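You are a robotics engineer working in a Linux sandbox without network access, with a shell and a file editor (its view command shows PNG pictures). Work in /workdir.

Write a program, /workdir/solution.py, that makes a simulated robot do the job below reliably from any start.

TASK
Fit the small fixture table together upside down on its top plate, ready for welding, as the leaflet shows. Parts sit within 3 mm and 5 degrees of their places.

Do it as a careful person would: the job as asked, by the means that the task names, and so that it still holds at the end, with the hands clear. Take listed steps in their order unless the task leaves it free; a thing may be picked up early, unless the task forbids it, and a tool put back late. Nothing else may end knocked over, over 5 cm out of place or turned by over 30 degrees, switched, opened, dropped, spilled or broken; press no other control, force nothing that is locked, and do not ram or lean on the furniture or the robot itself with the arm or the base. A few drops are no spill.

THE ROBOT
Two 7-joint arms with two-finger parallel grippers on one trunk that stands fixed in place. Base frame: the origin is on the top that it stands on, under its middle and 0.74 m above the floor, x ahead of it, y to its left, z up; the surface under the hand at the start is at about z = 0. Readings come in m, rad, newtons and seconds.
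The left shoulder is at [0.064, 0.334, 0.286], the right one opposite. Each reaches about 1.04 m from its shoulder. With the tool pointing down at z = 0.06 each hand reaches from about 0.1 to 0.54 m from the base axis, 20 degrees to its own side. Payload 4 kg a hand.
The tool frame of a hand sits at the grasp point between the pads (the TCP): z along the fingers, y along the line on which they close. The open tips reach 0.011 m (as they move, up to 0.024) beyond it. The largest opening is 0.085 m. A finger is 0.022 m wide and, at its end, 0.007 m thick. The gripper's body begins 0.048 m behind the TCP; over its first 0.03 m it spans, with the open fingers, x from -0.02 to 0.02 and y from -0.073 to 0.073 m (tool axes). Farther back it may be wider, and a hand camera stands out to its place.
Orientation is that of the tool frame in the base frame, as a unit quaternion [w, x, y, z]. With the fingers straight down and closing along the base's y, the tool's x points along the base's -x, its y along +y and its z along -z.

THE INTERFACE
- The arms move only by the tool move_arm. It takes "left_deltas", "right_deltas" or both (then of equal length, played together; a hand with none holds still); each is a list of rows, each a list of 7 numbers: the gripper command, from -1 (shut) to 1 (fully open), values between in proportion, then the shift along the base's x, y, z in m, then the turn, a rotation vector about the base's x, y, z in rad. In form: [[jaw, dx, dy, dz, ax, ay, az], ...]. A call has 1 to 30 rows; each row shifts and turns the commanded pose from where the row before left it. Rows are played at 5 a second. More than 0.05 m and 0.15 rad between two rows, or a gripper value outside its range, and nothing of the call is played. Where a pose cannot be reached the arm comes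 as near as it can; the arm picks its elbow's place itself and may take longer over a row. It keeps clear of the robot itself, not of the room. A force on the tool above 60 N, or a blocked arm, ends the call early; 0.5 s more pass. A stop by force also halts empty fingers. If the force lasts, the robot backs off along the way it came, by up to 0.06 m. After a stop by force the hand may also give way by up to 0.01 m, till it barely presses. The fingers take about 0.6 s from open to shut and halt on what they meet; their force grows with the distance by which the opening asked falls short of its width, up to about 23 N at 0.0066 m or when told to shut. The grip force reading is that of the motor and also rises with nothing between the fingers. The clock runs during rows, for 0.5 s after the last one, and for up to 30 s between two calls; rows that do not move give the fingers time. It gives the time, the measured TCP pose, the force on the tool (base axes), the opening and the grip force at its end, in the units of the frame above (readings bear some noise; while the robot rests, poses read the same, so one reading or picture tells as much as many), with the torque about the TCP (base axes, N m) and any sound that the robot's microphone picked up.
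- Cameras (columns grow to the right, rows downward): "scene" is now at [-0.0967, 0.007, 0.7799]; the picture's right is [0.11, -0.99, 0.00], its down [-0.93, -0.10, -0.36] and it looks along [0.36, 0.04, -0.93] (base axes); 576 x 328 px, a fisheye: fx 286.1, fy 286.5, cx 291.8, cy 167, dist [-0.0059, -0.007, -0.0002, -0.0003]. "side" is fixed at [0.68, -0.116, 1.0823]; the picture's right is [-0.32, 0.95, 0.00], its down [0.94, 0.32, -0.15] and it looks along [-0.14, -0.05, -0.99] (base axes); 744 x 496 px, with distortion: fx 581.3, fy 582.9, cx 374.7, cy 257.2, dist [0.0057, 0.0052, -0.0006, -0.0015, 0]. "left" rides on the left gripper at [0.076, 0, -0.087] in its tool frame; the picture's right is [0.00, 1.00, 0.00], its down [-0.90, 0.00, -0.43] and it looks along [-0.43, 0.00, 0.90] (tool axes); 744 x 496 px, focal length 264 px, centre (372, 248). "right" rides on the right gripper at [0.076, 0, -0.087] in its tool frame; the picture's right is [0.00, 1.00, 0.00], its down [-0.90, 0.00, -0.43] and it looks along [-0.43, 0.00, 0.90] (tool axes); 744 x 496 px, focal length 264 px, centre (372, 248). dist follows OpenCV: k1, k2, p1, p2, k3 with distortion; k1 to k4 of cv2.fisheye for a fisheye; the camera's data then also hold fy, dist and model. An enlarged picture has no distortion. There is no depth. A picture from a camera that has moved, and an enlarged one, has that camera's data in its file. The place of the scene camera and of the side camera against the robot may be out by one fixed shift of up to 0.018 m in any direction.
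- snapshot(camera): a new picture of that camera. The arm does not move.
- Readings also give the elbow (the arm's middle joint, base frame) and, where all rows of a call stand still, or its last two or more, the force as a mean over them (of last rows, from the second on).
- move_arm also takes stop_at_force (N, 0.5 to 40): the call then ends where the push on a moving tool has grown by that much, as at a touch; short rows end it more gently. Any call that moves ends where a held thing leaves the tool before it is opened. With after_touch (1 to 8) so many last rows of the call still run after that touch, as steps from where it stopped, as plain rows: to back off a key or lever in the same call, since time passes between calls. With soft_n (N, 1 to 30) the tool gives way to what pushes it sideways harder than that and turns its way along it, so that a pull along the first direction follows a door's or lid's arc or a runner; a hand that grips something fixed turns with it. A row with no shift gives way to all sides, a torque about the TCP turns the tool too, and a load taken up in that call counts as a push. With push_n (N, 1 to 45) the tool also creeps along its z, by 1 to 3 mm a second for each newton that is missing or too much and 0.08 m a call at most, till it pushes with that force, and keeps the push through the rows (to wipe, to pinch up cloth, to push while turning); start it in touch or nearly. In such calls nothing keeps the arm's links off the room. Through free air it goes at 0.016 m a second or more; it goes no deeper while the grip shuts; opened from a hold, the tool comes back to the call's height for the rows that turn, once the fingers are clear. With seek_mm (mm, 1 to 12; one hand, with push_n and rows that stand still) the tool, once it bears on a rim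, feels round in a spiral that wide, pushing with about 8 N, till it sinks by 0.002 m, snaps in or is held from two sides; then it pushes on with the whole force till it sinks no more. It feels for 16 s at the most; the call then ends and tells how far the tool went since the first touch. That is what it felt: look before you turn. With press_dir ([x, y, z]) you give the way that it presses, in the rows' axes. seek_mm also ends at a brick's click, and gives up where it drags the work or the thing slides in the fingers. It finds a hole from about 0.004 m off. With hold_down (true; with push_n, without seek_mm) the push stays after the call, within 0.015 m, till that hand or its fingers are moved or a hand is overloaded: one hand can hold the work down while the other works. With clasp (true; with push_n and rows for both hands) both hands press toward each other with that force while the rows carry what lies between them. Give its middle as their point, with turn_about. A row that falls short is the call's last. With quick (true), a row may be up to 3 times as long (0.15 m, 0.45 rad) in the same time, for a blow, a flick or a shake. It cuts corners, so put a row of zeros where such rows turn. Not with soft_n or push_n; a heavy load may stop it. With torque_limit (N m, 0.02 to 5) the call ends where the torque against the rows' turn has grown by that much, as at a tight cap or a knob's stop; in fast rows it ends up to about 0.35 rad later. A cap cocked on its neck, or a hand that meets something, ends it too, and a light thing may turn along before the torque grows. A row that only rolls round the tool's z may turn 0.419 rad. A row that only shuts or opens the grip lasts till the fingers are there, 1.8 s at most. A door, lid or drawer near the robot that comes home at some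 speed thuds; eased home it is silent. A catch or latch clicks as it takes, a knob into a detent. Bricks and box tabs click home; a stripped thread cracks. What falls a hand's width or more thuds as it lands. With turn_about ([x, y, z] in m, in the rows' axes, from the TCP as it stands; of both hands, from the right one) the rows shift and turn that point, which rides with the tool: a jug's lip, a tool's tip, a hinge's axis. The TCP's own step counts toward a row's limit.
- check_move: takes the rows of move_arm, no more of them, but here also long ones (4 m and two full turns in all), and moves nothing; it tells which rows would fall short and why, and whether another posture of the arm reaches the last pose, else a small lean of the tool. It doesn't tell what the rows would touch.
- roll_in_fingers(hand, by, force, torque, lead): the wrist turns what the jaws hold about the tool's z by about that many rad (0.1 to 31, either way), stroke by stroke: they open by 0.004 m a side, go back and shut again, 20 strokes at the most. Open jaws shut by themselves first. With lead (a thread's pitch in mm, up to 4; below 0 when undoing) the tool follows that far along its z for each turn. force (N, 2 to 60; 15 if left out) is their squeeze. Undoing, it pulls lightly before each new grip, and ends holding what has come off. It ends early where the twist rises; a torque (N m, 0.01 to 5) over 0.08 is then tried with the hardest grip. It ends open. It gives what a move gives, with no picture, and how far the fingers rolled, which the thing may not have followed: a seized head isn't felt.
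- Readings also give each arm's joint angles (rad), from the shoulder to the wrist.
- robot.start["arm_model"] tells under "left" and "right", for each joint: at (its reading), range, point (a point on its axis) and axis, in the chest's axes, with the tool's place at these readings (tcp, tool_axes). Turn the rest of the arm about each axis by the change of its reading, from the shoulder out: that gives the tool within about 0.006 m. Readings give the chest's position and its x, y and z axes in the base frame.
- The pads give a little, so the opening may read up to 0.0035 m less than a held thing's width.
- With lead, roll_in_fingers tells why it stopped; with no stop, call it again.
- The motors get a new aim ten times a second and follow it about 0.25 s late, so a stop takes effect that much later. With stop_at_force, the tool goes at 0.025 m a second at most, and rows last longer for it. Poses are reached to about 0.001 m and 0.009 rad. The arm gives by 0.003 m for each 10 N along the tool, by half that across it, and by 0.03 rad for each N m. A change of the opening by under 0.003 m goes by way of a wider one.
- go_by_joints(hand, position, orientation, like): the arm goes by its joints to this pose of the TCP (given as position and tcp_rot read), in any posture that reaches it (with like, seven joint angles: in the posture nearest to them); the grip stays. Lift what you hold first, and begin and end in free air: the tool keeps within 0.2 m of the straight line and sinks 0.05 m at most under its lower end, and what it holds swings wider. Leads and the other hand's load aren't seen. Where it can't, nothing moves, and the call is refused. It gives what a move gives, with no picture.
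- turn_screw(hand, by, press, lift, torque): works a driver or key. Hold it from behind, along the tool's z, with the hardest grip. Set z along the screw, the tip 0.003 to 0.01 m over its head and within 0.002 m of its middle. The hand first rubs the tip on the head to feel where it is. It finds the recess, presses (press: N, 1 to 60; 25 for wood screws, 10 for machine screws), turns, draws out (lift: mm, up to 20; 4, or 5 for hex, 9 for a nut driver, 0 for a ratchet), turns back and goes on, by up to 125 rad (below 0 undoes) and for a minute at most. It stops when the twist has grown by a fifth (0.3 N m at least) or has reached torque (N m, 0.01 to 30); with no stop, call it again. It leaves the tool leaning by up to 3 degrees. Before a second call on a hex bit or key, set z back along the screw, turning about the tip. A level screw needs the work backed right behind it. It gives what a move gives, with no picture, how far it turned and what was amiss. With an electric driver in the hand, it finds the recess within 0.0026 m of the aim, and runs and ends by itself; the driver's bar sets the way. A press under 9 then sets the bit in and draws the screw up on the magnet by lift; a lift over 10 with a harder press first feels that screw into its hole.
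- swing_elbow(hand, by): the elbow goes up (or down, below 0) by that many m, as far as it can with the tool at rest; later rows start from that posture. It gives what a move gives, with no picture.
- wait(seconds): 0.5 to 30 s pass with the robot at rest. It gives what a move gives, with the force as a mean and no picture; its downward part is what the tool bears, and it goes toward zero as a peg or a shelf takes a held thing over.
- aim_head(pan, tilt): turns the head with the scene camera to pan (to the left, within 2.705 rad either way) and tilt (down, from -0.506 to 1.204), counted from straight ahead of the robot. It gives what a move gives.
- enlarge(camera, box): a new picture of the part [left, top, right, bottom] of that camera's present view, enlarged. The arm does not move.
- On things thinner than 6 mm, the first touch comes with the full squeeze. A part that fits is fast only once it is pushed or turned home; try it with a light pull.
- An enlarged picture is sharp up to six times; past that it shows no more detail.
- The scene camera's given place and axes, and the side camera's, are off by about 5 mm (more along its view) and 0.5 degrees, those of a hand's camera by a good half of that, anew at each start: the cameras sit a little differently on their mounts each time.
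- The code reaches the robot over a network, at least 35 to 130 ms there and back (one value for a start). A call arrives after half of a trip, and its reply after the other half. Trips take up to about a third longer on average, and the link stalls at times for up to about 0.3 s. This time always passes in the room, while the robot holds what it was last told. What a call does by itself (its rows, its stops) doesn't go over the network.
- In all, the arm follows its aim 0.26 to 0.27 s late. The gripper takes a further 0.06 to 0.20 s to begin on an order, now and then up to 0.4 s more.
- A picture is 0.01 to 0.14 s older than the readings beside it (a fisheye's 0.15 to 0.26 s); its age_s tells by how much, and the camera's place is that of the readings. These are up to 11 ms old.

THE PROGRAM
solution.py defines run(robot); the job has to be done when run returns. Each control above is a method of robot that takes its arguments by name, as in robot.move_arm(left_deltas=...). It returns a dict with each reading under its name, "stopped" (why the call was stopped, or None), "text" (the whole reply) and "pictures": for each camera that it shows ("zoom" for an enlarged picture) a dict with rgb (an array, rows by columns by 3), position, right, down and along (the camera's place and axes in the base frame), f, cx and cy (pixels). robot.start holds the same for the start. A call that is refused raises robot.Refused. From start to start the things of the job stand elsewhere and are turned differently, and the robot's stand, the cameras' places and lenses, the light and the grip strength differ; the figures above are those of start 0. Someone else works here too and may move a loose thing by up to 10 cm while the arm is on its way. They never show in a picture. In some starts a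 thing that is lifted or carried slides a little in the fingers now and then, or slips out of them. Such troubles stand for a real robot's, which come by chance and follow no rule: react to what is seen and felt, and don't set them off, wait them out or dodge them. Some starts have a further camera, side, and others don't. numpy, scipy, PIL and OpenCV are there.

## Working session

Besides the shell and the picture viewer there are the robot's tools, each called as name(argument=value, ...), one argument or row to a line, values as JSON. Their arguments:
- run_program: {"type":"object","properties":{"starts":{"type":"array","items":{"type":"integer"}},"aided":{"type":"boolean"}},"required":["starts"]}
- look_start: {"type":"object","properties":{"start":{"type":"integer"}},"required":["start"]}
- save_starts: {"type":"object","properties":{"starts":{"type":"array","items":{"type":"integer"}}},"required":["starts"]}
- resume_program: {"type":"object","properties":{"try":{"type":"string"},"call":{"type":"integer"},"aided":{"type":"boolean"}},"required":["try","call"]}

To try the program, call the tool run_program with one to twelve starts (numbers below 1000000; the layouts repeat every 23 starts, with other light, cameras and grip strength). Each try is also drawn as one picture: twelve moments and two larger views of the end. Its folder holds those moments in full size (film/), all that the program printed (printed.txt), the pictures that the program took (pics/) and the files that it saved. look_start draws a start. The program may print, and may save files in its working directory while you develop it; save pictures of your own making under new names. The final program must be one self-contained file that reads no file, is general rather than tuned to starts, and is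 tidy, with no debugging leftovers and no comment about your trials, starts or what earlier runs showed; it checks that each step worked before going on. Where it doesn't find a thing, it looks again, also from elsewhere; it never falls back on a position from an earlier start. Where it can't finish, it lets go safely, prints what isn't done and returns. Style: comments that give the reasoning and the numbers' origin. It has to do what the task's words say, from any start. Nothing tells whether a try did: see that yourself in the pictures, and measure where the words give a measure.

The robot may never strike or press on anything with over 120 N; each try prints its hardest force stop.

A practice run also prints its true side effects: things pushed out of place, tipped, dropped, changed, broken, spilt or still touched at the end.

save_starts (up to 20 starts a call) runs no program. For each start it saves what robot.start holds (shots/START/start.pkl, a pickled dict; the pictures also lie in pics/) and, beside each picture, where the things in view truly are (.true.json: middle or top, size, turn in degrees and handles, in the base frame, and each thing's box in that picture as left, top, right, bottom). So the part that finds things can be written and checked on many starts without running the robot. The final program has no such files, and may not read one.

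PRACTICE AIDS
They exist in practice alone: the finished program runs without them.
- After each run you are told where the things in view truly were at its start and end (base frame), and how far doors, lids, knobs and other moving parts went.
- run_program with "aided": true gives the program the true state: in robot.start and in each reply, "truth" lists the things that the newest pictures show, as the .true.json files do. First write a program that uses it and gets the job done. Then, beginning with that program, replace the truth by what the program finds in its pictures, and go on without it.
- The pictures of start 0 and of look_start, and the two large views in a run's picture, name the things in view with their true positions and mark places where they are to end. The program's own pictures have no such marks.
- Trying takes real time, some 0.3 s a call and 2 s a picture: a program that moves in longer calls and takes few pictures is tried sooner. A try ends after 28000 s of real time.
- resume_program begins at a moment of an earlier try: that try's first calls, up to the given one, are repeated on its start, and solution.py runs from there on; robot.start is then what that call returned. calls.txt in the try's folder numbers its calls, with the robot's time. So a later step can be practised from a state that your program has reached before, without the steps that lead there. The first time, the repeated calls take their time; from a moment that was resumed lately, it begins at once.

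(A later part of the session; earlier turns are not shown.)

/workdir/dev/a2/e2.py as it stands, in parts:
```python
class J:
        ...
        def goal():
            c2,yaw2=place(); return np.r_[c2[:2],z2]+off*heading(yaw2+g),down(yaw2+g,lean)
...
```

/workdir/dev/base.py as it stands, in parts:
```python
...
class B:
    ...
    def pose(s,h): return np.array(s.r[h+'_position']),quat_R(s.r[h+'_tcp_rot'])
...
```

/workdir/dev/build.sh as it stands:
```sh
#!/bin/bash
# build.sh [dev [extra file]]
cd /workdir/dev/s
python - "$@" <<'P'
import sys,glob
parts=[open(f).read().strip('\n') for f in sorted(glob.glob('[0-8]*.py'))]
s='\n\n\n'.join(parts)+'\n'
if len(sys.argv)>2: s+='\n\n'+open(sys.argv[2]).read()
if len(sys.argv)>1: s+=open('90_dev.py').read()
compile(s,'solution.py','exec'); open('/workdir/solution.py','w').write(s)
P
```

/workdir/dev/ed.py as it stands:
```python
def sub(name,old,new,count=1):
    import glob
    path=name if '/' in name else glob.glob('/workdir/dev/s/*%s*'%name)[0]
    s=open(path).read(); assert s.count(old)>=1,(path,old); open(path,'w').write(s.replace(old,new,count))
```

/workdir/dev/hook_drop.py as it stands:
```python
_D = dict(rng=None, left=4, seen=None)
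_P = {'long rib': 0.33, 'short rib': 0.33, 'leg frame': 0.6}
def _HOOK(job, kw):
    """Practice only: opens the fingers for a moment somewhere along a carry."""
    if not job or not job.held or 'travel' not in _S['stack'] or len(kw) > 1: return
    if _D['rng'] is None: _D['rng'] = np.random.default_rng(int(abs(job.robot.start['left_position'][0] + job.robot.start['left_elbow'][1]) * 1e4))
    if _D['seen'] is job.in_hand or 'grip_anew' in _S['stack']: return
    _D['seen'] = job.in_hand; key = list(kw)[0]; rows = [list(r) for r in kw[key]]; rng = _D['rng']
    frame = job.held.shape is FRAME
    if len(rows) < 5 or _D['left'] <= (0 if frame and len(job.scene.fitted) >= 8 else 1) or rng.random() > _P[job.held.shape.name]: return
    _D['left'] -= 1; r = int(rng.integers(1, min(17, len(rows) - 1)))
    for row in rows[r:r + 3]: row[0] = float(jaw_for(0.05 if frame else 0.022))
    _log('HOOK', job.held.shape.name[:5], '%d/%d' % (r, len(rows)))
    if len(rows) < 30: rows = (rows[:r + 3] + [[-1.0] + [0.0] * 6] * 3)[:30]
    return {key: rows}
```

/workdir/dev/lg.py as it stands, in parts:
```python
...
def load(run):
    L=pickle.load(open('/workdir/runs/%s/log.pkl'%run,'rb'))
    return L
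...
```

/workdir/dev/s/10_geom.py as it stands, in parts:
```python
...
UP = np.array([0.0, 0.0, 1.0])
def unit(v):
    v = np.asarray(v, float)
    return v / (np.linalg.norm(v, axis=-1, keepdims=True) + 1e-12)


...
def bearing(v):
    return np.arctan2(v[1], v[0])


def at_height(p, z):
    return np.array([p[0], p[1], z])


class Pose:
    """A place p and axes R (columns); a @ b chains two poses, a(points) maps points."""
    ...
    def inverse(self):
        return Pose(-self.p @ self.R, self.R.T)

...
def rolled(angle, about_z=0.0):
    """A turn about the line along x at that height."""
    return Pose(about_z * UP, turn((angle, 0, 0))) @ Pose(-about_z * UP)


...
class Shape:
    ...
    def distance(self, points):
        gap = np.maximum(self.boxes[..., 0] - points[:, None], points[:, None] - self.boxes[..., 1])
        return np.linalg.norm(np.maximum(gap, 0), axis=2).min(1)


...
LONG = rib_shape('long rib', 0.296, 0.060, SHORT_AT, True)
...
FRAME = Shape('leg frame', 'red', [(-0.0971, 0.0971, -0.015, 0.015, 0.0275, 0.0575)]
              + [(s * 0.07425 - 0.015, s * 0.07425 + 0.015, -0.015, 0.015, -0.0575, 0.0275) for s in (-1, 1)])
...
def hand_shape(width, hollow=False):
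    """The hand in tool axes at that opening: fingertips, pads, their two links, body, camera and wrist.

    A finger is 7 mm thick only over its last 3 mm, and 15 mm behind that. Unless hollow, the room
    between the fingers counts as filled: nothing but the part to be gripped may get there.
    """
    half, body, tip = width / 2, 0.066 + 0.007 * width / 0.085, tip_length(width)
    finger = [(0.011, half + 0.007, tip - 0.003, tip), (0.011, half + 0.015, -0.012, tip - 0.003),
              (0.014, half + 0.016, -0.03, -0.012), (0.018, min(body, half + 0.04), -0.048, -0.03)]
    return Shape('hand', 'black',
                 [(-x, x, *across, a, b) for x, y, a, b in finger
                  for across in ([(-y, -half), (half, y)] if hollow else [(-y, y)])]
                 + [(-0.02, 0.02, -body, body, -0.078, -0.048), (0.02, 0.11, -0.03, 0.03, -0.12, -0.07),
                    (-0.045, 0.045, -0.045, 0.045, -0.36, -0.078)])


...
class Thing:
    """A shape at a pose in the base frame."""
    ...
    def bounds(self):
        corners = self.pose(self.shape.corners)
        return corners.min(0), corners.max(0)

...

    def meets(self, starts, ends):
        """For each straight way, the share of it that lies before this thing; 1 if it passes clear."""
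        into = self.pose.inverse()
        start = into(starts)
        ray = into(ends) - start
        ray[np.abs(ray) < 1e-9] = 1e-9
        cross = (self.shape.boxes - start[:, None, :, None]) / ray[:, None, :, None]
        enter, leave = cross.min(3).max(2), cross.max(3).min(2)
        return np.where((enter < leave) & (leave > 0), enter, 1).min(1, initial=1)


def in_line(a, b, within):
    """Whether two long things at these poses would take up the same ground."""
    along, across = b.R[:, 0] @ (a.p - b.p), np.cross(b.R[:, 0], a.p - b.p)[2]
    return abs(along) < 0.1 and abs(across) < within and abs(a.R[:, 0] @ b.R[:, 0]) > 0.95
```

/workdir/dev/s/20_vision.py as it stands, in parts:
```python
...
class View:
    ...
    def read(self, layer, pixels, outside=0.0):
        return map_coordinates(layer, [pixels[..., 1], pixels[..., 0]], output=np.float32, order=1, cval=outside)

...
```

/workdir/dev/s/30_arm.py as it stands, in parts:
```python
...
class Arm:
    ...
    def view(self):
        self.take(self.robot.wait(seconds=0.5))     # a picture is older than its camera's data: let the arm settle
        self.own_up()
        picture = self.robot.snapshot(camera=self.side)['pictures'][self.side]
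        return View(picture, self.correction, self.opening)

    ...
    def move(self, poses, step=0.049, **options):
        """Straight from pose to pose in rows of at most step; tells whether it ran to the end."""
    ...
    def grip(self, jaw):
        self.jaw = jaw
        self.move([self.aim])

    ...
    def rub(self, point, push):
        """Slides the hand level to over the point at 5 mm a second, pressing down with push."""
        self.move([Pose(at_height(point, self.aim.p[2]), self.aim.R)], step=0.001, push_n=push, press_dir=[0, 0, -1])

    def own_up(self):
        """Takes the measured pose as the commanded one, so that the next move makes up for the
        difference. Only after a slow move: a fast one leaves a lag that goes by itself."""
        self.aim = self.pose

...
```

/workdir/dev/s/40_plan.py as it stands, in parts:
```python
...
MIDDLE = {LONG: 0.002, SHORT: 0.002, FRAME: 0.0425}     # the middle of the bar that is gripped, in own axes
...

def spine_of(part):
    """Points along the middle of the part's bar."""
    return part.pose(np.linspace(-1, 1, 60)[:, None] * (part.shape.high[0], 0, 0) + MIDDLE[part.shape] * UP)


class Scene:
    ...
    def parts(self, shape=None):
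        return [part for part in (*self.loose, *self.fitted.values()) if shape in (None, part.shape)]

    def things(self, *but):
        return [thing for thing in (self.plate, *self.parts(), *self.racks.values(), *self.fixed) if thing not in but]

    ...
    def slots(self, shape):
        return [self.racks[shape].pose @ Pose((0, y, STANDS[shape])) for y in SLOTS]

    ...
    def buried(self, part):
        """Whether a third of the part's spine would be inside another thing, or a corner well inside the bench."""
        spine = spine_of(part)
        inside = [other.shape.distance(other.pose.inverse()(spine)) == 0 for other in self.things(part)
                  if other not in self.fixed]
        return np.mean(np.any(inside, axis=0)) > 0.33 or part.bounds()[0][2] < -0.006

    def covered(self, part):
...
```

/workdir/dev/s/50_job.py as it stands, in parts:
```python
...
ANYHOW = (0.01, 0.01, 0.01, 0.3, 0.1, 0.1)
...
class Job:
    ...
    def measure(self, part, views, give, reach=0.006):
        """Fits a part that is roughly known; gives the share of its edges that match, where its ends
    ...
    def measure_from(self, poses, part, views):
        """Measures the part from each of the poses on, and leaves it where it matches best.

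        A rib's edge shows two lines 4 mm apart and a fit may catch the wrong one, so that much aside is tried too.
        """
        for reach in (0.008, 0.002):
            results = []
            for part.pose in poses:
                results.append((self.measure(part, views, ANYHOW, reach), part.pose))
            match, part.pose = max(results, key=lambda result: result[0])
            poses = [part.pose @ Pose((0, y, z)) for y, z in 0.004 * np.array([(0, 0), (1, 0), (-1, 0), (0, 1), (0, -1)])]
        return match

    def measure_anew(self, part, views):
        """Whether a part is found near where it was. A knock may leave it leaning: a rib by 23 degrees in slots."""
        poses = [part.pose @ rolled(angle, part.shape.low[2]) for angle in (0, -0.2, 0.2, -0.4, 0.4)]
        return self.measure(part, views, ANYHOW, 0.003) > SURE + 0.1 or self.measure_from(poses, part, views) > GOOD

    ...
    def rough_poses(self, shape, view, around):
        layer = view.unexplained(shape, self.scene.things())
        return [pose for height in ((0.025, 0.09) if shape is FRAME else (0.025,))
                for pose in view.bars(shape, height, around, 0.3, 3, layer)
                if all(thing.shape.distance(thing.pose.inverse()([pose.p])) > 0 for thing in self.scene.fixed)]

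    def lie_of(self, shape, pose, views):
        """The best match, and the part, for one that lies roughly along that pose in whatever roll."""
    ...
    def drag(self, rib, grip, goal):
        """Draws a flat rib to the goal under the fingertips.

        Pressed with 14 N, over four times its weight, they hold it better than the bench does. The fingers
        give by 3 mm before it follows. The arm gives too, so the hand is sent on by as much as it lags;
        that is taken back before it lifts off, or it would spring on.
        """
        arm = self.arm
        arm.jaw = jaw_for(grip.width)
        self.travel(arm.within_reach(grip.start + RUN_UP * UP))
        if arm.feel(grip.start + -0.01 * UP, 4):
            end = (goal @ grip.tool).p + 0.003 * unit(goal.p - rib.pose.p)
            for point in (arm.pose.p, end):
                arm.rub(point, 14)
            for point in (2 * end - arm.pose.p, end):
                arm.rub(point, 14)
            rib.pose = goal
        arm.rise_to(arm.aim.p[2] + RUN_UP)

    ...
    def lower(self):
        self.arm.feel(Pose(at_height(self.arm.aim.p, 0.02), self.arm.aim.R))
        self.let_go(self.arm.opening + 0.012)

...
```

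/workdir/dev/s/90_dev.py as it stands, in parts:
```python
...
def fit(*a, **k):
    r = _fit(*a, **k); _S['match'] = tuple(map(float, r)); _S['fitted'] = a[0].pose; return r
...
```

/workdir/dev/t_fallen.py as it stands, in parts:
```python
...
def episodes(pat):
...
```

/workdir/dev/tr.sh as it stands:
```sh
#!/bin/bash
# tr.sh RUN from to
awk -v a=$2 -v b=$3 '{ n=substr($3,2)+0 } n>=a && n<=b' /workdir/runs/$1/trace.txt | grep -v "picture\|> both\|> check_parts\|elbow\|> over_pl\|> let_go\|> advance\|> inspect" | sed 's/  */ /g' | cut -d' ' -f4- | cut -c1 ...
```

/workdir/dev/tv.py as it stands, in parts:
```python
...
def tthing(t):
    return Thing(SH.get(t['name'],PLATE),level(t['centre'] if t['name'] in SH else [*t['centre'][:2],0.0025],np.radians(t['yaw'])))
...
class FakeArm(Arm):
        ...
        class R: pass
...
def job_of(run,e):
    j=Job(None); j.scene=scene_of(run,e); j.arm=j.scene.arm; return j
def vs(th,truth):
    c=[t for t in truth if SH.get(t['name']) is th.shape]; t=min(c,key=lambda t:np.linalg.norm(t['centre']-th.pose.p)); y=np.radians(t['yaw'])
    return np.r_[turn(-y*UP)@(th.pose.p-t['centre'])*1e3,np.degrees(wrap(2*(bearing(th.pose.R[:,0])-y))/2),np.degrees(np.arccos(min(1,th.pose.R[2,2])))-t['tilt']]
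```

```bash
cd /workdir; dev/tr.sh 026_start19 305 470 130 | grep -v "track_plate\|next_plan\|< inspect\|> seat\|> work_in\|> pick" | head -70
```

```text
#308 rest error [ 0.1 -1.5 -0.2]
#309 > find_lost [0.732 0.177 0.024]
#312 rest error [-2.1 3. -0. ]
#313 > add_fallen long rib . [0.732 0.177 0.000]
#313 < rough_poses x3 
#316 rest error [ 1. -1.8 -1.5]
#320 rest error [ 0.6 -1.7 -2.5]
#321 < lie_of 0.81 long rib@(0.7284 0.1768 0.0231 y90.1 t2) vs truth [ 0.2 0.4 -0.9] yaw 0.1 tilt 1.6/0 cpu 10.7
#321 < note long rib@(0.7284 0.1768 0.0231 y90.1 t2) loose
#321 < add_fallen long rib@(0.7284 0.1768 0.0231 y90.1 t2) cpu 11.5
#324 rest error [-1.2 1.3 3.4]
#325 < measure 0.97 long rib@(0.7285 0.1768 0.0233 y90.0 t1) vs truth [ 0.2 0.5 -0.7] yaw 0.0 tilt 1.5/0 0.97 1.00 0.91
#328 move ['stop_at_force'] pos-aim [-0.2 1.7 0.4] z 36.7 F [0.4 0.5 0. ] o 21.5 
#330 < pick True vs truth [ 0.2 -0.2 -0.5] yaw 0.1 tilt 0.1/0
#330 < route legs 5 height 0.118 cpu 0.5
#337 move ['stop_at_force'] pos-aim [ 0.9 0.1 -1.4] z 40.0 F [-0.2 -0.2 -3.4] o 3.9 
#339 move ['stop_at_force'] pos-aim [0.6 0.5 2.2] z 33.6 F [-1. -0.1 -1.8] o 3.9 stopped in row 3 (left hand): the force 
#339 < work_in True vs truth [ 0.1 0.3 -0.8] yaw 0.0 tilt 0.3/0
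#339 < seat True 
#344 rest error [-1.6 0.6 -0.3]
#348 rest error [ 2.5 -3. 2. ]
#352 rest error [ 0. 0.2 -2.6]
#353 < measure 1.00 short rib@(0.2170 0.1355 0.0236 y90.1 t0) vs truth [-0.5 0. -0.4] yaw 0.1 tilt 0.2/0 1.00 1.00 1.00
#356 move ['stop_at_force'] pos-aim [ 0.5 -1.6 0.9] z 37.5 F [ 0.5 0.1 -0.3] o 21.3 
#358 < pick True vs truth [-0.7 0.1 -0.5] yaw 0.2 tilt 0.3/0
#361 rest error [-1.5 3.5 0.6]
#365 move ['stop_at_force'] pos-aim [ 2.7 -0. -1.4] z 72.7 F [ 0.4 -0.5 -1.9] o 4.0 
#367 move ['stop_at_force'] pos-aim [-0. -0.2 5.6] z 37.7 F [-1.6 2.4 -2. ] o 4.0 stopped in row 9 (left hand): the force 
#368 move ['push_n'] pos-aim [-0.5 -1.6 -2.9] z 34.8 F [-1.1 1.7 -2.8] o 4.0 
#368 < work_in True vs truth [-0.5 -0. -0.2] yaw 0.0 tilt 0.1/0
#368 < seat True 
#373 rest error [-1. -2.2 0.8]
#377 rest error [-1. 2.8 2. ]
#381 rest error [ 0.3 1.4 -2. ]
#382 < measure 1.00 short rib@(0.1720 0.1353 0.0237 y90.0 t0) vs truth [-0.3 0. -0.3] yaw 0.0 tilt 0.4/0 1.00 1.00 1.00
#385 move ['stop_at_force'] pos-aim [ 2.3 -0.7 -0. ] z 36.7 F [0.1 0.2 0.2] o 20.9 
#387 < pick True vs truth [-0.8 -0.2 0.1] yaw -0.0 tilt 0.1/0
#390 rest error [ 1.8 -2.6 -0.8]
#394 move ['stop_at_force'] pos-aim [ 0.4 -2. -0.1] z 73.3 F [-0.5 0.8 -2.1] o 4.0 
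#396 move ['stop_at_force'] pos-aim [-0.1 0.3 2.3] z 33.7 F [-0.4 0.2 -2.6] o 4.0 stopped in row 9 (left hand): the force 
#396 < work_in True vs truth [-0.3 0.3 -0.4] yaw 0.3 tilt 0.4/0
#396 < seat True 
#401 rest error [-3.2 3.3 2.4]
#405 rest error [ 2.9 -1.3 -0.5]
#409 rest error [-1.5 -0.4 -1.5]
#410 < measure 1.00 short rib@(0.1272 0.1352 0.0239 y90.1 t0) vs truth [-0.2 0.2 -0.1] yaw 0.1 tilt 0.3/0 1.00 1.00 1.00
#413 move ['stop_at_force'] pos-aim [ 3.3 1.2 -0.3] z 36.6 F [-0.2 0. 0. ] o 20.9 
#415 < pick True vs truth [-0.3 -0.1 0.5] yaw 0.0 tilt 0.2/0
#418 rest error [ 0.5 -4.2 1.4]
#422 move ['stop_at_force'] pos-aim [-2.4 0.9 -1.7] z 71.4 F [ 0.6 -0. -1.7] o 3.9 
#424 move ['stop_at_force'] pos-aim [0. 0.5 2.4] z 33.5 F [-0.9 -1.4 1.5] o 3.9 stopped in row 9 (left hand): the force 
#424 < work_in True vs truth [-0.1 0.1 -0.3] yaw 0.4 tilt 0.3/0
#424 < seat True 
#429 rest error [ 0.7 -1.9 -1.7]
#434 rest error [1.3 1.7 1.7]
#439 rest error [-2.3 -0.7 -0.5]
#440 < measure 1.00 short rib@(0.0821 0.1354 0.0240 y90.0 t0) vs truth [-0.4 0.1 -0. ] yaw 0.0 tilt 0.4/0 1.00 1.00 1.00
#443 move ['stop_at_force'] pos-aim [-1.5 0.1 0.9] z 37.9 F [0. 0.3 0.4] o 21.4 
#445 < pick True vs truth [-0.4 0.2 0.5] yaw -0.1 tilt 0.3/0
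#448 rest error [ 3.6 -0.9 -0.8]
#452 move ['stop_at_force'] pos-aim [-1.2 -3.4 0.2] z 74.6 F [-0. -0.2 -2.8] o 3.9 
#454 move ['stop_at_force'] pos-aim [-0.4 0.2 2.4] z 34.8 F [-0.6 1.3 -3. ] o 3.9 stopped in row 9 (left hand): the force 
#454 < work_in True vs truth [-0.4 -0.3 -0.3] yaw 0.1 tilt 0.3/0
#454 < seat True 
#459 rest error [-0.9 -1.4 -1.3]
#463 rest error [ 0.6 -0.6 1.4]
#467 rest error [ 0.1 2.6 -0. ]
#468 < measure 1.00 leg frame@(0.5356 0.3368 0.0576 y0.2 t0) vs truth [ 0.4 0.2 -0.4] yaw 0.2 tilt 0.0/0 1.00 1.00 1.00
```

```bash
cd /workdir; grep -h -A3 "> pick .*rib.*\[top cost [0-9.]* tool-tilt [3-5][0-9]" runs/02[0-2]*/trace.txt | grep "pick\|stop_at" | sed 's/  */ /g' | cut -d' ' -f5- | cut -c1-135 | head -60
```

```text
> pick long rib@(0.6522 -0.4083 0.0204 y44.8 t90) [top cost 7.00 tool-tilt 50 roll -50]
move ['stop_at_force'] pos-aim [-1.4 -0.9 -0.6] z 33.1 F [ 0.1 0.6 -0.5] o 29.7 
< pick True vs truth [ 2. -6.4 5.8] yaw 0.0 tilt 49.5/50
> pick long rib@(0.6517 -0.4056 0.0201 y-135.1 t90) [top cost 7.00 tool-tilt 50 roll -50]
move ['stop_at_force'] pos-aim [-0.1 -0.6 0.6] z 34.0 F [ 0.1 0.1 -0.4] o 29.5 
< pick True vs truth [-0.2 7.8 7.2] yaw -0.4 tilt 49.7/49
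> pick long rib@(0.7279 0.1732 0.0197 y-90.1 t90) [top cost 7.00 tool-tilt 50 roll 50]
move ['stop_at_force'] pos-aim [ 0.2 -1.1 -1.1] z 31.9 F [-0.2 -0.8 0.7] o 30.2 
< pick True vs truth [-0.3 -7.8 7.5] yaw -0.9 tilt 49.4/50
> pick long rib@(0.7277 0.1751 0.0199 y90.1 t90) [top cost 7.00 tool-tilt 50 roll 50]
move ['stop_at_force'] pos-aim [ 1.2 -1. -0.1] z 33.0 F [-0.3 0.5 -0.1] o 30.1 
< pick True vs truth [ 0.6 10.1 9.2] yaw -0.7 tilt 49.5/50
> pick long rib@(0.7152 0.1760 0.0194 y91.2 t90) [top cost 7.00 tool-tilt 50 roll 50]
move ['stop_at_force'] pos-aim [-1.4 -2.4 0.4] z 33.1 F [-1.2 0.2 -1.1] o 29.7 
! pick Dropped() 
> pick long rib@(0.7342 0.1766 0.0197 y92.6 t90) [top cost 7.00 tool-tilt 50 roll 50]
move ['stop_at_force'] pos-aim [-0.5 -0.8 0.1] z 33.0 F [ 0.5 -0.2 -0.4] o 29.9 
< pick True vs truth [ 0. -9.9 8. ] yaw 0.8 tilt 50.0/50
> pick long rib@(0.7609 0.1788 0.0197 y78.8 t89) [top cost 7.00 tool-tilt 49 roll 49]
move ['stop_at_force'] pos-aim [0.1 0.3 0.2] z 33.4 F [ 0.6 -0.5 -0.1] o 30.1 
< pick True vs truth [ 2.2 -10.1 9.1] yaw -0.3 tilt 48.5/48
> pick short rib@(0.7507 0.1730 0.0200 y-89.8 t90) [top cost 7.00 tool-tilt 50 roll 50]
move ['stop_at_force'] pos-aim [ 0.5 -1.5 -0.3] z 32.9 F [-0. -0.3 -0.4] o 30.1 
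< pick True vs truth [ 0.2 -6.1 5. ] yaw 0.1 tilt 49.9/50
> pick long rib@(0.7294 0.1768 0.0200 y-89.9 t90) [top cost 6.00 tool-tilt 56 roll 56]
move ['stop_at_force'] pos-aim [ 1.7 -1.1 0.9] z 32.6 F [-0.6 -0.6 0.8] o 28.9 
< pick True vs truth [ 0.2 -5.7 3.6] yaw -0.1 tilt 55.3/55
> pick long rib@(0.7288 0.1760 0.0200 y-89.9 t90) [top cost 6.00 tool-tilt 56 roll 56]
move ['stop_at_force'] pos-aim [ 0.5 1. -0.1] z 31.6 F [0.6 0.8 0.3] o 28.4 
< pick True vs truth [-0.2 -7.1 4.6] yaw -0.0 tilt 55.6/56
> pick long rib@(0.7267 0.1740 0.0200 y89.6 t90) [top cost 6.00 tool-tilt 56 roll 56]
move ['stop_at_force'] pos-aim [ 0.1 1.4 -0.1] z 31.6 F [ 0.4 -0.5 -0.3] o 29.5 
< pick True vs truth [-0.8 6.3 4.4] yaw -0.1 tilt 55.5/56
> pick long rib@(0.8084 0.1775 0.0200 y94.0 t90) [top cost 6.00 tool-tilt 56 roll 56]
move ['stop_at_force'] pos-aim [ 0.1 0.8 -0.1] z 31.6 F [0.4 0.9 1. ] o 29.3 stopped in row 9 (left hand): the force 
< pick False None
> pick long rib@(0.8083 0.1774 0.0200 y94.0 t90) [top cost 6.00 tool-tilt 56 roll 56]
move ['stop_at_force'] pos-aim [-0.1 0.6 0. ] z 31.7 F [-0.4 -2.5 4.5] o 28.8 
< pick True vs truth [ -1.7 -16.7 11.4] yaw -9.8 tilt 55.5/56
> pick long rib@(0.6580 -0.4157 0.0200 y30.8 t90) [top cost 7.00 tool-tilt 50 roll -50]
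move ['stop_at_force'] pos-aim [-1. -2. 2.7] z 35.9 F [-0.8 0.4 0.2] o 29.6 
< pick True vs truth [ -1.2 -11.2 8.6] yaw 0.8 tilt 50.1/50
> pick long rib@(0.6610 -0.4025 0.0200 y-134.8 t90) [top cost 7.00 tool-tilt 50 roll -50]
move ['stop_at_force'] pos-aim [ 0.6 -0.4 1.4] z 34.6 F [-0.1 -0.1 0.5] o 29.5 
< pick True vs truth [ 3.7 12.9 10.6] yaw 0.2 tilt 49.7/50
> pick long rib@(0.7614 0.1776 0.0200 y96.8 t90) [top cost 7.00 tool-tilt 50 roll 50]
move ['stop_at_force'] pos-aim [-0.6 -1.1 -0.2] z 33.0 F [ 0.3 -0.4 -0.2] o 30.0 
< pick True vs truth [-0.1 6.5 5.4] yaw -0.3 tilt 49.6/50
pick long rib@(0.7502 0.1762 0.0200 y90.3 t90) [top cost 7.00 tool-tilt 50 roll 50]
['stop_at_force'] pos-aim [-0.6 -1.4 0.4] z 33.6 F [ 0.1 -0.6 -0.3] o 29.8 
pick True vs truth [-0.5 -6.1 5.4] yaw 0.2 tilt 49.8/50
> pick long rib@(0.7291 0.1775 0.0200 y-89.8 t90) [top cost 6.00 tool-tilt 56 roll 56]
move ['stop_at_force'] pos-aim [ 0.1 -1. -0.3] z 31.4 F [-0. -0.6 0.7] o 28.6 
< pick True vs truth [ 1. -4.8 3.1] yaw 0.1 tilt 55.6/56
> pick long rib@(0.7265 0.1737 0.0200 y-90.0 t90) [top cost 6.00 tool-tilt 56 roll 56]
move ['stop_at_force'] pos-aim [-1.4 -0.3 1.1] z 32.8 F [-0.2 0.4 0.1] o 28.9 
< pick True vs truth [-0.1 7.1 4.7] yaw 0.0 tilt 55.6/56
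> pick long rib@(0.7270 0.1746 0.0200 y-89.9 t90) [top cost 6.00 tool-tilt 56 roll 56]
move ['stop_at_force'] pos-aim [-0.5 -1.5 -0.1] z 31.6 F [-0.5 0. -0.1] o 28.8 
< pick True vs truth [-1.2 -7.5 4.9] yaw 0.3 tilt 55.6/56
```

```bash
cd /workdir; cat > dev/t_drag.py <<'P'
import pickle,glob,sys,numpy as np,re
np.set_printoptions(precision=0,suppress=True,linewidth=200)
for d in sorted(glob.glob('/workdir/runs/'+sys.argv[1])):
    L=open(d+'/trace.txt').read().split('\n'); k=0
    for i,l in enumerate(L):
        if '> drag' in l:
            k+=1
            if k>int(sys.argv[2]): break
            P=[np.array(m.split(),float)*1e3 for m in re.findall(r'\(([-\d. ]+) y',l)]; out=[]
            for m in L[i+1:i+60]:
                if 'push_n' in m:
                    a,F=[np.array(x.split(),float) for x in re.findall(r'\[([-\d. ]+)\]',m)[:2]]; out.append('%.0f/%.0fN%s'%(np.hypot(*a[:2]),np.hypot(*F[:2]),'S' if 'stopped' in m else ''))
                if 'measure_anew' in m and '<' in m:
                    q=np.array(re.findall(r'\(([-\d. ]+) y',m)[0].split(),float)*1e3; u=(P[1]-P[0]); n=np.linalg.norm(u)
                    print(d[-11:],l.split()[2],l.split()[5],P[0],'want %.0f got %.0f'%(n,(q-P[0])@u/n),m.split()[5],*out); break
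P
python dev/t_drag.py '026*' 3; python dev/t_drag.py '022*' 3; dev/tr.sh 026_start19 200 258 150 | grep -v "rest error"
```

```text
026_start16 #260 long [603. 216.  34.] want 88 got 105 False 0/1N 57/1N 34/6N 6/8N 6/8N 1/4N
026_start16 #375 long [697. 322.   2.] want 75 got 62 True 0/1N 56/5N 23/1N 8/6N 9/6N 3/2N
026_start16 #402 long [642. 293.   2.] want 130 got 129 True 1/4N 109/6N 78/6N 45/1N 14/2N 6/0N 11/6N 5/1N
026_start18 #490 long [357. -16.   2.] want 25 got 25 True 1/2N 5/6N 4/6N 2/3N
026_start18 #507 long [361.   9.   2.] want 22 got 25 True 0/2N 4/6N 5/6N 3/2N
026_start18 #524 long [360. -17.   2.] want 26 got 25 True 0/2N 5/5N 5/6N 7/8N 2/1N
026_start26 #231 long [451. 135.   7.] want 34 got 38 False 0/4N 16/9N 8/8N 9/8N 3/3N
026_start26 #317 long [451. 135.   7.] want 34 got 32 False 0/2N 13/8N 6/7N 7/6N 3/1N
026_start26 #386 long [449. 136.   7.] want 34 got 33 False 0/2N 11/7N 4/1NS 6/9N 2/4N
026_start27 #215 long [723. 109.  20.] want 58 got 59 False 1/2N 36/3N 9/6N 7/7N 8/5N 3/6N
026_start27 #255 long [450. 134.   7.] want 32 got 37 False 1/3N 10/8N 2/1NS 3/5N 1/2N
026_start27 #293 long [672. 110.  18.] want 58 got 51 False 1/3N 33/8N 9/1NS 1/8N 8/8N
026_start29 #268 long [450. 136.   7.] want 32 got 40 True 0/2N 11/8N 7/8N 3/5N 3/5N
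026_start29 #286 long [450. 176.   7.] want 30 got 26 False 0/3N 16/19N 11/19N 12/21N 2/5N
026_start29 #324 long [450. 113.   7.] want 32 got 36 False 0/2N 9/7N 3/6N 4/7N 2/5N
026_start31 #186 long [714. 174.  20.] want 58 got 50 False 0/4N 39/6N 8/5N 8/7N 9/8N 2/6N
026_start31 #224 long [700. 173.  20.] want 58 got 56 False 0/1N 40/8N 7/4N 7/7N 10/9N 2/1N
026_start31 #266 long [700. 172.  20.] want 58 got 61 False 0/3N 40/8N 7/5N 7/6N 10/8N 3/3N
026_start34 #91 long [695. 175.  20.] want 14 got -33 True 0/3N 9/8N 10/8N 1/5N
026_start34 #244 long [687. 174.  20.] want 58 got 233 True 0/4N 40/6N 11/7N 8/8N 9/8N 0/6N
026_start34 #302 long [225. -16.   2.] want 53 got 52 True 0/3N 25/2N 2/7N 3/7N 1/7N
026_start35 #291 long [450. 133.   7.] want 32 got 31 False 0/0N 11/8N 4/8N 4/8N 0/1N
026_start35 #349 long [448. 135.   7.] want 34 got 40 True 0/2N 13/8N 6/9N 5/7N 1/2N
026_start35 #367 long [450. 174.   7.] want 27 got 22 False 0/2N 12/18N 12/22N 18/1NS 5/9N
/026_start9 #186 long [451. 134.   7.] want 33 got 40 False 1/3N 31/0NS 36/7N 26/1NS 6/6N
/026_start9 #250 long [452. 135.   7.] want 34 got 37 False 0/3N 13/8N 5/8N 6/7N 2/0N
/026_start9 #443 long [450. 135.   7.] want 32 got 37 True 1/2N 12/8N 8/0NS 5/6N 3/6N
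022_start19 #189 long [750. 178.  20.] want 14 got 9 True 0/3N 7/8N 1/8N
022_start26 #212 short [259. 140.   2.] want 18 got 23 True 0/1N 4/4N 3/1N
022_start26 #231 short [272. 159.   2.] want 6 got 7 True 0/1N 2/2N 2/4N
022_start26 #284 short [638. 164.   2.] want 8 got 14 True 0/4N 8/7N 3/3N
022_start29 #327 short [282. 134.   4.] want 14 got 18 True 0/2N 5/6N 1/5N
#206 < lie_of 0.20 long rib@(0.7017 0.1958 0.0736 y90.7 t75) vs truth [-18.8 -25.3 49.6] yaw 0.7 tilt 75.3/0 cpu 10.2
#206 < note long rib@(0.7317 0.1769 0.0239 y90.1 t14) loose
#206 < add_fallen long rib@(0.7317 0.1769 0.0239 y90.1 t14) cpu 46.0
#206 < next_plan PLAN long rib@(0.7317 0.1769 0.0239 y90.1 t14) [top cost 0.00 tool-tilt 14 roll 14] goal (0.4491 0.1914 0.0210 y0.0 t0) cpu 0.1
#214 < measure 0.83 long rib@(0.7711 0.1752 0.0239 y90.0 t3) vs truth [-0.2 -0.9 -0.1] yaw 0.0 tilt 2.8/0 0.82 0.86 0.77
#214 < measure_anew True long rib@(0.7335 0.1769 0.0249 y90.0 t19) vs truth [0.1 6.5 0.9] yaw 0.0 tilt 19.4/0
#214 < inspect True cpu 3.6
#214 > pick long rib@(0.7335 0.1769 0.0249 y90.0 t19) [top cost 0.00 tool-tilt 19 roll 19]
#217 move ['stop_at_force'] pos-aim [ 1. -0.2 -0.3] z 36.9 F [-0.7 -1.8 0.9] o 21.1 
#218 move [] pos-aim [ 1. -6.6 -2.4] z 34.8 F [ -0.7 -12.3 3.1] o 7.9 
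#219 move [] pos-aim [ 0.9 -6.7 -2.3] z 34.9 F [ 0.5 -0.3 -0.5] o 21.2 
#220 < pick False None
#220 < next_plan PLAN long rib@(0.7335 0.1769 0.0249 y90.0 t19) [top cost 0.00 tool-tilt 19 roll 19] goal (0.4491 0.1914 0.0210 y0.0 t0) cpu 0.1
#228 < measure 0.83 long rib@(0.7711 0.1754 0.0232 y90.0 t3) vs truth [-0.4 -0.9 -0.8] yaw 0.0 tilt 2.7/0 0.83 0.86 0.77
#228 < measure_anew True long rib@(0.7284 0.1768 0.0241 y90.0 t19) vs truth [0.2 2.4 0.1] yaw 0.0 tilt 19.3/9
#228 < inspect True cpu 3.6
#228 > pick long rib@(0.7284 0.1768 0.0241 y90.0 t19) [top cost 0.00 tool-tilt 19 roll 19]
#231 move ['stop_at_force'] pos-aim [ 1.9 -0.5 -0.2] z 36.2 F [ 0.3 0.8 -0.2] o 21.4 
#234 < pick False None
#234 < next_plan PLAN long rib@(0.7284 0.1768 0.0241 y90.0 t19) [top cost 0.00 tool-tilt 19 roll 19] goal (0.4491 0.1914 0.0210 y0.0 t0) cpu 0.1
#242 < measure 0.85 long rib@(0.7712 0.1753 0.0234 y90.0 t2) vs truth [-0.3 -0.8 -0.6] yaw 0.0 tilt 2.5/0 0.84 0.88 0.79
#242 < measure_anew True long rib@(0.7345 0.1768 0.0247 y90.0 t21) vs truth [0.2 6.5 0.7] yaw 0.0 tilt 20.6/0
#242 < inspect True cpu 3.7
#242 > pick long rib@(0.7345 0.1768 0.0247 y90.0 t21) [top cost 0.00 tool-tilt 21 roll 21]
#245 move ['stop_at_force'] pos-aim [-0. -1.5 1.5] z 38.4 F [-0.5 -0.6 -0.3] o 21.2 stopped in row 9 (left hand): the force 
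#246 < pick False None
#246 < next_plan PLAN long rib@(0.7712 0.1753 0.0234 y90.0 t2) [top cost 0.40 tool-tilt 2 roll 2] goal (0.4491 0.1914 0.0210 y0.0 t0) cpu 0.4
#254 < measure 0.88 long rib@(0.8175 0.1751 0.0235 y90.0 t1) vs truth [-0.1 0.5 -0.5] yaw 0.0 tilt 1.5/0 0.88 0.90 0.84
#254 < measure 0.78 long rib@(0.7322 0.1767 0.0241 y90.0 t13) vs truth [0.3 4.2 0.1] yaw 0.0 tilt 13.1/0 0.76 0.85 0.64
#254 < measure_anew True long rib@(0.7696 0.1750 0.0237 y90.0 t7) vs truth [ 0. -2.4 -0.3] yaw 0.0 tilt 7.0/0
#254 < inspect True cpu 4.0
#254 > pick long rib@(0.7696 0.1750 0.0237 y90.0 t7) [top cost 0.30 tool-tilt 9 roll 0]
#257 move ['stop_at_force'] pos-aim [-0.9 -2.5 -0.4] z 36.4 F [-0.1 0.2 -0.4] o 20.3 
```

```bash
cd /workdir; cat > /tmp/e.py <<'P'
exec(open('/workdir/dev/ed.py').read())
sub('geom','''    A finger is 7 mm thick only over its last 3 mm, and 15 mm behind that. Unless hollow, the room
    between the fingers counts as filled: nothing but the part to be gripped may get there.
''','''    A finger is 7 mm thick at its end, and twice that from 9 mm farther back. Unless hollow, the room
    between the fingers counts as filled: nothing but the part to be gripped may get there.
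''')
sub('geom','''    finger = [(0.011, half + 0.007, tip - 0.003, tip), (0.011, half + 0.015, -0.012, tip - 0.003),
              (0.014, half + 0.016, -0.03, -0.012), (0.018, min(body, half + 0.04), -0.048, -0.03)]
''','''    finger = [(0.011, half + 0.007, tip - 0.005, tip), (0.011, half + 0.011, tip - 0.009, tip - 0.005),
              (0.011, half + 0.014, -0.012, tip - 0.009), (0.014, half + 0.016, -0.03, -0.012),
              (0.018, min(body, half + 0.04), -0.048, -0.03)]
''')
sub('geom','''    def meets(self, starts, ends):''','''    def holds(self, points, depth=0.0):
        """Which of the points lie that deep inside this thing."""
        points, boxes = self.pose.inverse()(points)[:, None], self.shape.boxes
        return ((boxes[..., 0] + depth <= points) & (points <= boxes[..., 1] - depth)).all(2).any(1)

    def meets(self, starts, ends):''')
sub('plan','''def spine_of(part):
    """Points along the middle of the part's bar."""
    return part.pose(np.linspace(-1, 1, 60)[:, None] * (part.shape.high[0], 0, 0) + MIDDLE[part.shape] * UP)
''','''def spine_of(part, lower=0.0):
    """Points along the middle of the part's bar, or that much lower."""
    return part.pose(np.linspace(-1, 1, 60)[:, None] * (part.shape.high[0], 0, 0) + (MIDDLE[part.shape] - lower) * UP)
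''')
sub('plan','''        """Whether a third of the part's spine would be inside another thing, or a corner well inside the bench."""
        spine = spine_of(part)
        inside = [other.shape.distance(other.pose.inverse()(spine)) == 0 for other in self.things(part)
                  if other not in self.fixed]
        return np.mean(np.any(inside, axis=0)) > 0.33 or part.bounds()[0][2] < -0.006
''','''        """Whether the part cannot be there: with a third of its spine inside other things, with the foot of its
        bar through a rack's teeth, or with a corner well inside the bench."""
        inside = np.any([other.holds(spine_of(part)) for other in self.things(part) if other not in self.fixed], axis=0)
        return (inside.mean() > 0.33 or part.bounds()[0][2] < -0.006
                or any(rack.holds(spine_of(part, 0.014), 0.0015).any() for rack in self.racks.values()))
''')
sub('job','''                if all(thing.shape.distance(thing.pose.inverse()([pose.p])) > 0 for thing in self.scene.fixed)]''',
'''                if not any(thing.holds([pose.p]) for thing in self.scene.fixed)]''')
sub('job','''        """Measures the part from each of the poses on, and leaves it where it matches best.

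        A rib's edge shows two lines 4 mm apart and a fit may catch the wrong one, so that much aside is tried too.
        """
''','''        """Measures the part from each of the poses on, and leaves it where it matches best.

        A rib may have dropped into a slot of its rack. Its edge shows two lines 4 mm apart and a fit may
        catch the wrong one, so that much aside is tried too.
        """
        if part.shape is not FRAME:
            poses = poses + [slot for slot in self.scene.slots(part.shape) if in_line(part.pose, slot, 0.025)]
        hops = 0.004 * np.array([(0, 0, 0), (0, 1, 0), (0, -1, 0), (0, 0, 1), (0, 0, -1)])
''')
sub('job','''            poses = [part.pose @ Pose((0, y, z)) for y, z in 0.004 * np.array([(0, 0), (1, 0), (-1, 0), (0, 1), (0, -1)])]
''','''            poses = [part.pose @ Pose(hop) for hop in hops]
''')
sub('arm','''        self.own_up()
        picture''','''        if np.linalg.norm(self.pose.p - self.aim.p) > 0.005:        # not the arm's own error, but left from a push
            self.own_up()
        picture''')
sub('arm','''        self.move([Pose(at_height(point, self.aim.p[2]), self.aim.R)], step=0.001, push_n=push, press_dir=[0, 0, -1])
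''','''        goal = Pose(at_height(point, self.aim.p[2]), self.aim.R)
        return self.move([goal], step=0.001, push_n=push, press_dir=[0, 0, -1])
''')
sub('job','''        give by 3 mm before it follows. The arm gives too, so the hand is sent on by as much as it lags;
        that is taken back before it lifts off, or it would spring on.
''','''        give by 2 mm before it follows. The arm gives too, so the hand is sent on by as much as it lags, unless
        it pulls more than friction explains; that is taken back before it lifts off, or it would spring on.
''')
sub('job','''            end = (goal @ grip.tool).p + 0.003 * unit(goal.p - rib.pose.p)
            for point in (arm.pose.p, end):
                arm.rub(point, 14)
            for point in (2 * end - arm.pose.p, end):
                arm.rub(point, 14)
''','''            end = (goal @ grip.tool).p + 0.002 * unit(goal.p - rib.pose.p)
            arm.rub(arm.pose.p, 14)
            if (arm.rub(end, 14) or arm.rub(end, 14)) and np.hypot(*arm.force[:2]) < 11:
                arm.rub(2 * end - arm.pose.p, 14)
            arm.rub(arm.pose.p, 14)
''')
P
python /tmp/e.py && dev/build.sh dev /workdir/dev/hook_drop.py && (timeout 560 python dev/t_stress.py 0 50 > /tmp/s1.txt & timeout 560 python dev/t_stress.py 50 100 > /tmp/s2.txt; wait); cat /tmp/s1.txt /tmp/s2.txt | cut -c1-200
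```

```text
bad 0 of 50 []
bad 0 of 50 []
```

```bash
cd /workdir; cat dev/t_fallen2.py; (timeout 500 python dev/t_fallen2.py '026_start19' > /tmp/f1.txt 2>&1 & timeout 500 python dev/t_fallen2.py '022_start1*' > /tmp/f2.txt 2>&1; wait); cut -c1-170 /tmp/f1.txt /tmp/f2.txt
```

```text
exec(open('/workdir/dev/t_fallen.py').read().split("if __name__")[0].replace("key=tuple(t['centre'])","key=(tuple(t['centre']),i//25)"))
for pat in sys.argv[1:]:
    for run,i,e,pair,job,t,sh in episodes(pat):
        pass
        v=view(e); c0=time.process_time(); tt=tthing(t)
        around=at_height(tt.pose.p,0)+(0.04,0.03,0)
        poses=job.rough_poses(sh,v,around)
        rank=next((k for k,p in enumerate(poses) if in_line(p,tt.pose,0.025)),None)
        pose=poses[rank] if rank is not None else level(at_height(tt.pose.p,0.025),bearing(tt.pose.R[:,0]))
        m,part=job.lie_of(sh,pose,[v,view(pair[0]),view(pair[1])])
        print(run,i,t['name'][0],t['centre'],t['tilt'],'rank',rank,'of',len(poses),'match %.2f'%m,vs(part,[t]).round(1),'cpu %.1f'%(time.process_time()-c0),flush=True)
026_start19 10 l [0.445, 0.112, 0.025] 0 rank 0 of 1 match 0.88 [ 0.1 -0.4 -0.2  0.4  0.2] cpu 10.9
026_start19 17 l [0.464, 0.077, 0.025] 0 rank 0 of 3 match 0.80 [-0.6 -0.1  0.2  0.   0.2] cpu 10.1
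026_start19 27 l [0.727, 0.177, 0.024] 0 rank 0 of 3 match 0.24 [ -0.4   3.3  22.    0.3 160.4] cpu 9.8
026_start19 51 l [0.728, 0.177, 0.024] 0 rank 0 of 3 match 0.81 [ 0.1  0.4 -0.9  0.1  1.6] cpu 10.1
026_start19 75 r [0.446, 0.132, 0.063] 0 rank 0 of 6 match 0.91 [ 0.5  0.3 -0.2 -0.3  0.1] cpu 8.9
022_start13 9 r [0.483, 0.339, 0.058] 0 rank 0 of 6 match 0.95 [ 0.9  0.1 -0.1  0.   0.1] cpu 9.3
022_start13 13 l [0.65, 0.176, 0.027] 5 rank 0 of 3 match 0.77 [ 0.2  2.  -0.3 -0.4  0.1] cpu 10.2
022_start13 18 l [0.587, 0.143, 0.007] 90 rank 0 of 3 match 0.90 [-0.3  0.4 -0.  -0.1  0. ] cpu 10.2
022_start13 60 r [0.457, 0.329, 0.015] 90 rank 3 of 6 match 0.94 [ 1.   0.  -0.  -0.2 -0. ] cpu 7.1
022_start16 9 r [0.528, 0.321, 0.058] 0 rank 0 of 6 match 0.96 [ 0.   0.5 -0.3  0.2  0.1] cpu 9.3
022_start16 25 l [0.594, 0.243, 0.031] 101 rank 0 of 3 match 0.88 [ 0.4 -0.6  0.9 -0.1  5.2] cpu 12.1
022_start16 25 l [0.45, 0.198, 0.02] 22 rank 2 of 3 match 0.77 [ 0.4 -0.3 -0.1  0.  -1.6] cpu 10.5
022_start16 31 r [0.475, 0.324, 0.017] 92 rank 3 of 6 match 0.97 [ 0.1  0.2  0.5 -0.3  0.6] cpu 7.0
022_start18 14 l [0.471, 0.127, 0.03] 94 rank 0 of 3 match 0.23 [ 27.1  -0.2  22.6   0.2 -30.1] cpu 10.9
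022_start18 14 l [0.45, 0.072, 0.02] 23 rank None of 3 match 0.82 [ 0.2 -1.2 -0.4  0.  -2.2] cpu 7.1
022_start18 23 l [0.5, 0.193, 0.007] 90 rank 0 of 3 match 0.95 [-0.5  0.3  0.  -0.2 -0. ] cpu 10.1
022_start18 27 r [0.568, 0.126, 0.06] 2 rank 0 of 6 match 0.96 [ 0.4  0.2  0.7  0.1 -0.2] cpu 8.9
022_start18 32 r [0.615, -0.047, 0.015] 90 rank 3 of 6 match 0.95 [ 0.1  0.2 -0.  -0.4  0. ] cpu 6.4
022_start18 77 r [0.615, -0.047, 0.015] 90 rank 3 of 6 match 0.94 [ 0.8 85.2 -0.  -0.2 -0. ] cpu 6.2
022_start19 9 r [0.547, 0.339, 0.058] 0 rank 0 of 6 match 0.95 [ 0.8 -0.6  0.1  0.5  0.1] cpu 9.6
022_start19 17 l [0.614, 0.147, 0.006] 85 rank 0 of 3 match 0.88 [-0.5 -0.5 -0.4  0.2 -0.1] cpu 10.1
022_start19 24 l [0.765, 0.178, 0.032] 34 rank 0 of 3 match 0.77 [ 0.1  0.1  0.9  0.1 -0.4] cpu 11.0
022_start19 31 l [0.75, 0.178, 0.02] 90 rank 0 of 3 match 0.96 [  2.7  25.6   3.5   0.  -86.2] cpu 9.7
```

```bash
cd /workdir; cat > /tmp/a.py <<'P'
exec(open('/workdir/dev/t_fallen.py').read().split("if __name__")[0].replace("key=tuple(t['centre'])","key=(tuple(t['centre']),i//25)"))
def P(p): return '(%.4f %.4f %.4f y%.0f t%.0f)'%(*p.p,np.degrees(bearing(p.R[:,0])),np.degrees(np.arccos(np.clip(p.R[2,2],-1,1))))
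for pat,k in (('026_start19',27),('022_start18',14)):
  for run,i,e,pair,job,t,sh in episodes(pat):
    if i!=k: continue
    V=[view(e),view(pair[0]),view(pair[1])]; tt=tthing(t); print(run,t['centre'],t['tilt'],[x['n'] for x in (e,*pair)],[P(p.pose) for p in job.scene.parts(LONG)])
    for s in (1,-1):
        part=Thing(sh,tt.pose@rolled(s*np.radians(t['tilt']))); m=job.measure(part,V,ANYHOW,0.004); print(' ',m,P(part.pose),job.scene.buried(part),fit(part,V,job.scene.things(),ANYHOW,0.002))
    print(' ',[P(p) for p in job.rough_poses(sh,V[0],at_height(tt.pose.p,0)+(0.04,0.03,0))])
P
python /tmp/a.py; dev/tr.sh 026_start19 169 206 150 | grep -v "rest error"
```

```text
026_start19 [0.727, 0.177, 0.024] 0 [173, 238, 242] ['(0.8171 0.1753 0.0236 y90 t0)', '(0.7721 0.1753 0.0237 y90 t0)', '(0.4492 0.0786 0.0211 y-0 t0)']
  0.7030087599097327 (0.7275 0.1767 0.0231 y-90 t0) False Match(overall=np.float64(0.6955414012738853), lengthwise=np.float64(0.7426160337552743), cross=np.float64(0.6237942122186495))
  0.7030087599097327 (0.7275 0.1767 0.0231 y-90 t0) False Match(overall=np.float64(0.6955414012738853), lengthwise=np.float64(0.7426160337552743), cross=np.float64(0.6237942122186495))
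  ['(0.7290 0.1750 0.0250 y90 t0)', '(0.7268 0.3102 0.0250 y94 t0)', '(0.6670 0.2010 0.0250 y90 t0)']
022_start18 [0.471, 0.127, 0.03] 94 [74, 104, 107] ['(0.8177 0.1751 0.0239 y90 t0)', '(0.7727 0.1751 0.0239 y90 t0)', '(0.4500 0.0783 0.0211 y0 t0)']
  0.10567839717637288 (0.4745 0.1198 0.0264 y-67 t90) False Match(overall=np.float64(0.09497964721845319), lengthwise=np.float64(0.09026128266033254), cross=np.float64(0.10126582278481013))
  0.35324947589098527 (0.4715 0.1274 0.0297 y-67 t85) False Match(overall=np.float64(0.34536082474226804), lengthwise=np.float64(0.35306553911205074), cross=np.float64(0.3333333333333333))
  ['(0.4755 0.1237 0.0250 y114 t0)', '(0.5155 0.0311 0.0250 y112 t0)', '(0.4264 0.2261 0.0250 y117 t0)']
022_start18 [0.45, 0.072, 0.02] 23 [74, 83, 87] ['(0.8177 0.1751 0.0239 y90 t0)', '(0.7727 0.1751 0.0239 y90 t0)', '(0.4500 0.0783 0.0211 y0 t0)']
  0.8177301587301588 (0.4502 0.0708 0.0196 y0 t21) False Match(overall=np.float64(0.8239316239316239), lengthwise=np.float64(0.8005952380952381), cross=np.float64(0.8554216867469879))
  0.3292887667887668 (0.4506 0.0706 0.0182 y-0 t30) False Match(overall=np.float64(0.25415676959619954), lengthwise=np.float64(0.35772357723577236), cross=np.float64(0.10857142857142857))
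  ['(0.4766 0.1223 0.0250 y114 t0)', '(0.4264 0.2267 0.0250 y117 t0)', '(0.5142 0.0277 0.0250 y111 t0)']
#169 > find_lost [0.648 0.152 0.180]
#173 < track_plate True 0.98 0.99 0.98 plate@(0.4491 0.1349 0.0025 y0.0 t0) vs truth [ 0.9 0.1 -0.5] yaw 0.0 tilt 0.0/0
#173 > add_fallen long rib . [0.648 0.152 0.000]
#173 < rough_poses x3 
#182 < lie_of 0.74 long rib@(0.7317 0.1769 0.0239 y90.1 t14) vs truth [ 0.1 4.7 -0.1] yaw 0.1 tilt 13.7/0 cpu 11.6
#190 < lie_of 0.73 long rib@(0.7312 0.1768 0.0240 y90.0 t12) vs truth [0.2 4.2 0. ] yaw 0.0 tilt 12.3/0 cpu 10.4
#198 < lie_of 0.36 long rib@(0.7340 0.3071 0.0247 y90.0 t21) vs truth [-130.1 7. 0.7] yaw -0.0 tilt 20.8/0 cpu 12.8
#206 < lie_of 0.20 long rib@(0.7017 0.1958 0.0736 y90.7 t75) vs truth [-18.8 -25.3 49.6] yaw 0.7 tilt 75.3/0 cpu 10.2
#206 < note long rib@(0.7317 0.1769 0.0239 y90.1 t14) loose
#206 < add_fallen long rib@(0.7317 0.1769 0.0239 y90.1 t14) cpu 46.0
#206 < next_plan PLAN long rib@(0.7317 0.1769 0.0239 y90.1 t14) [top cost 0.00 tool-tilt 14 roll 14] goal (0.4491 0.1914 0.0210 y0.0 t0) cpu 0.1
```

```bash
cd /workdir; cat > /tmp/a.py <<'P'
exec(open('/workdir/dev/t_plan.py').read().split("if __name__")[0])
run='026_start19'; L=load(run); E=[e for e in L if 172<=e['n']<=182]; print([e['n'] for e in E])
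job=job_of(run,E[0]); V=[view(e) for e in E]
pose=job.rough_poses(LONG,V[0],np.array([0.648,0.152,0]))[0]
m,part=job.lie_of(LONG,pose,V); print(m,P(part.pose),vs(part,E[-1]['truth']))
E=[e for e in L if 207<=e['n']<=214]; job=job_of(run,E[0]); V=[view(e) for e in E]; part=min(job.scene.loose,key=lambda t:abs(t.pose.p[0]-0.73)+abs(t.pose.p[1]-0.175)); print(P(part.pose))
print(job.measure_anew(part,V),P(part.pose),vs(part,E[-1]['truth']))
P
python /tmp/a.py & (timeout 280 python dev/t_stress.py 100 140 | cut -c1-200); wait
```

```text
[173, 177, 182]
0.6971310747886882 (0.727 0.177 0.023 y90 t0) [ 0.23 -0.02 -0.77  0.07  0.14]
(0.732 0.177 0.024 y90 t14)
True (0.725 0.177 0.024 y90 t5) [ 0.15 -1.8  -0.34  0.05  5.22]
bad 0 of 40 []
```

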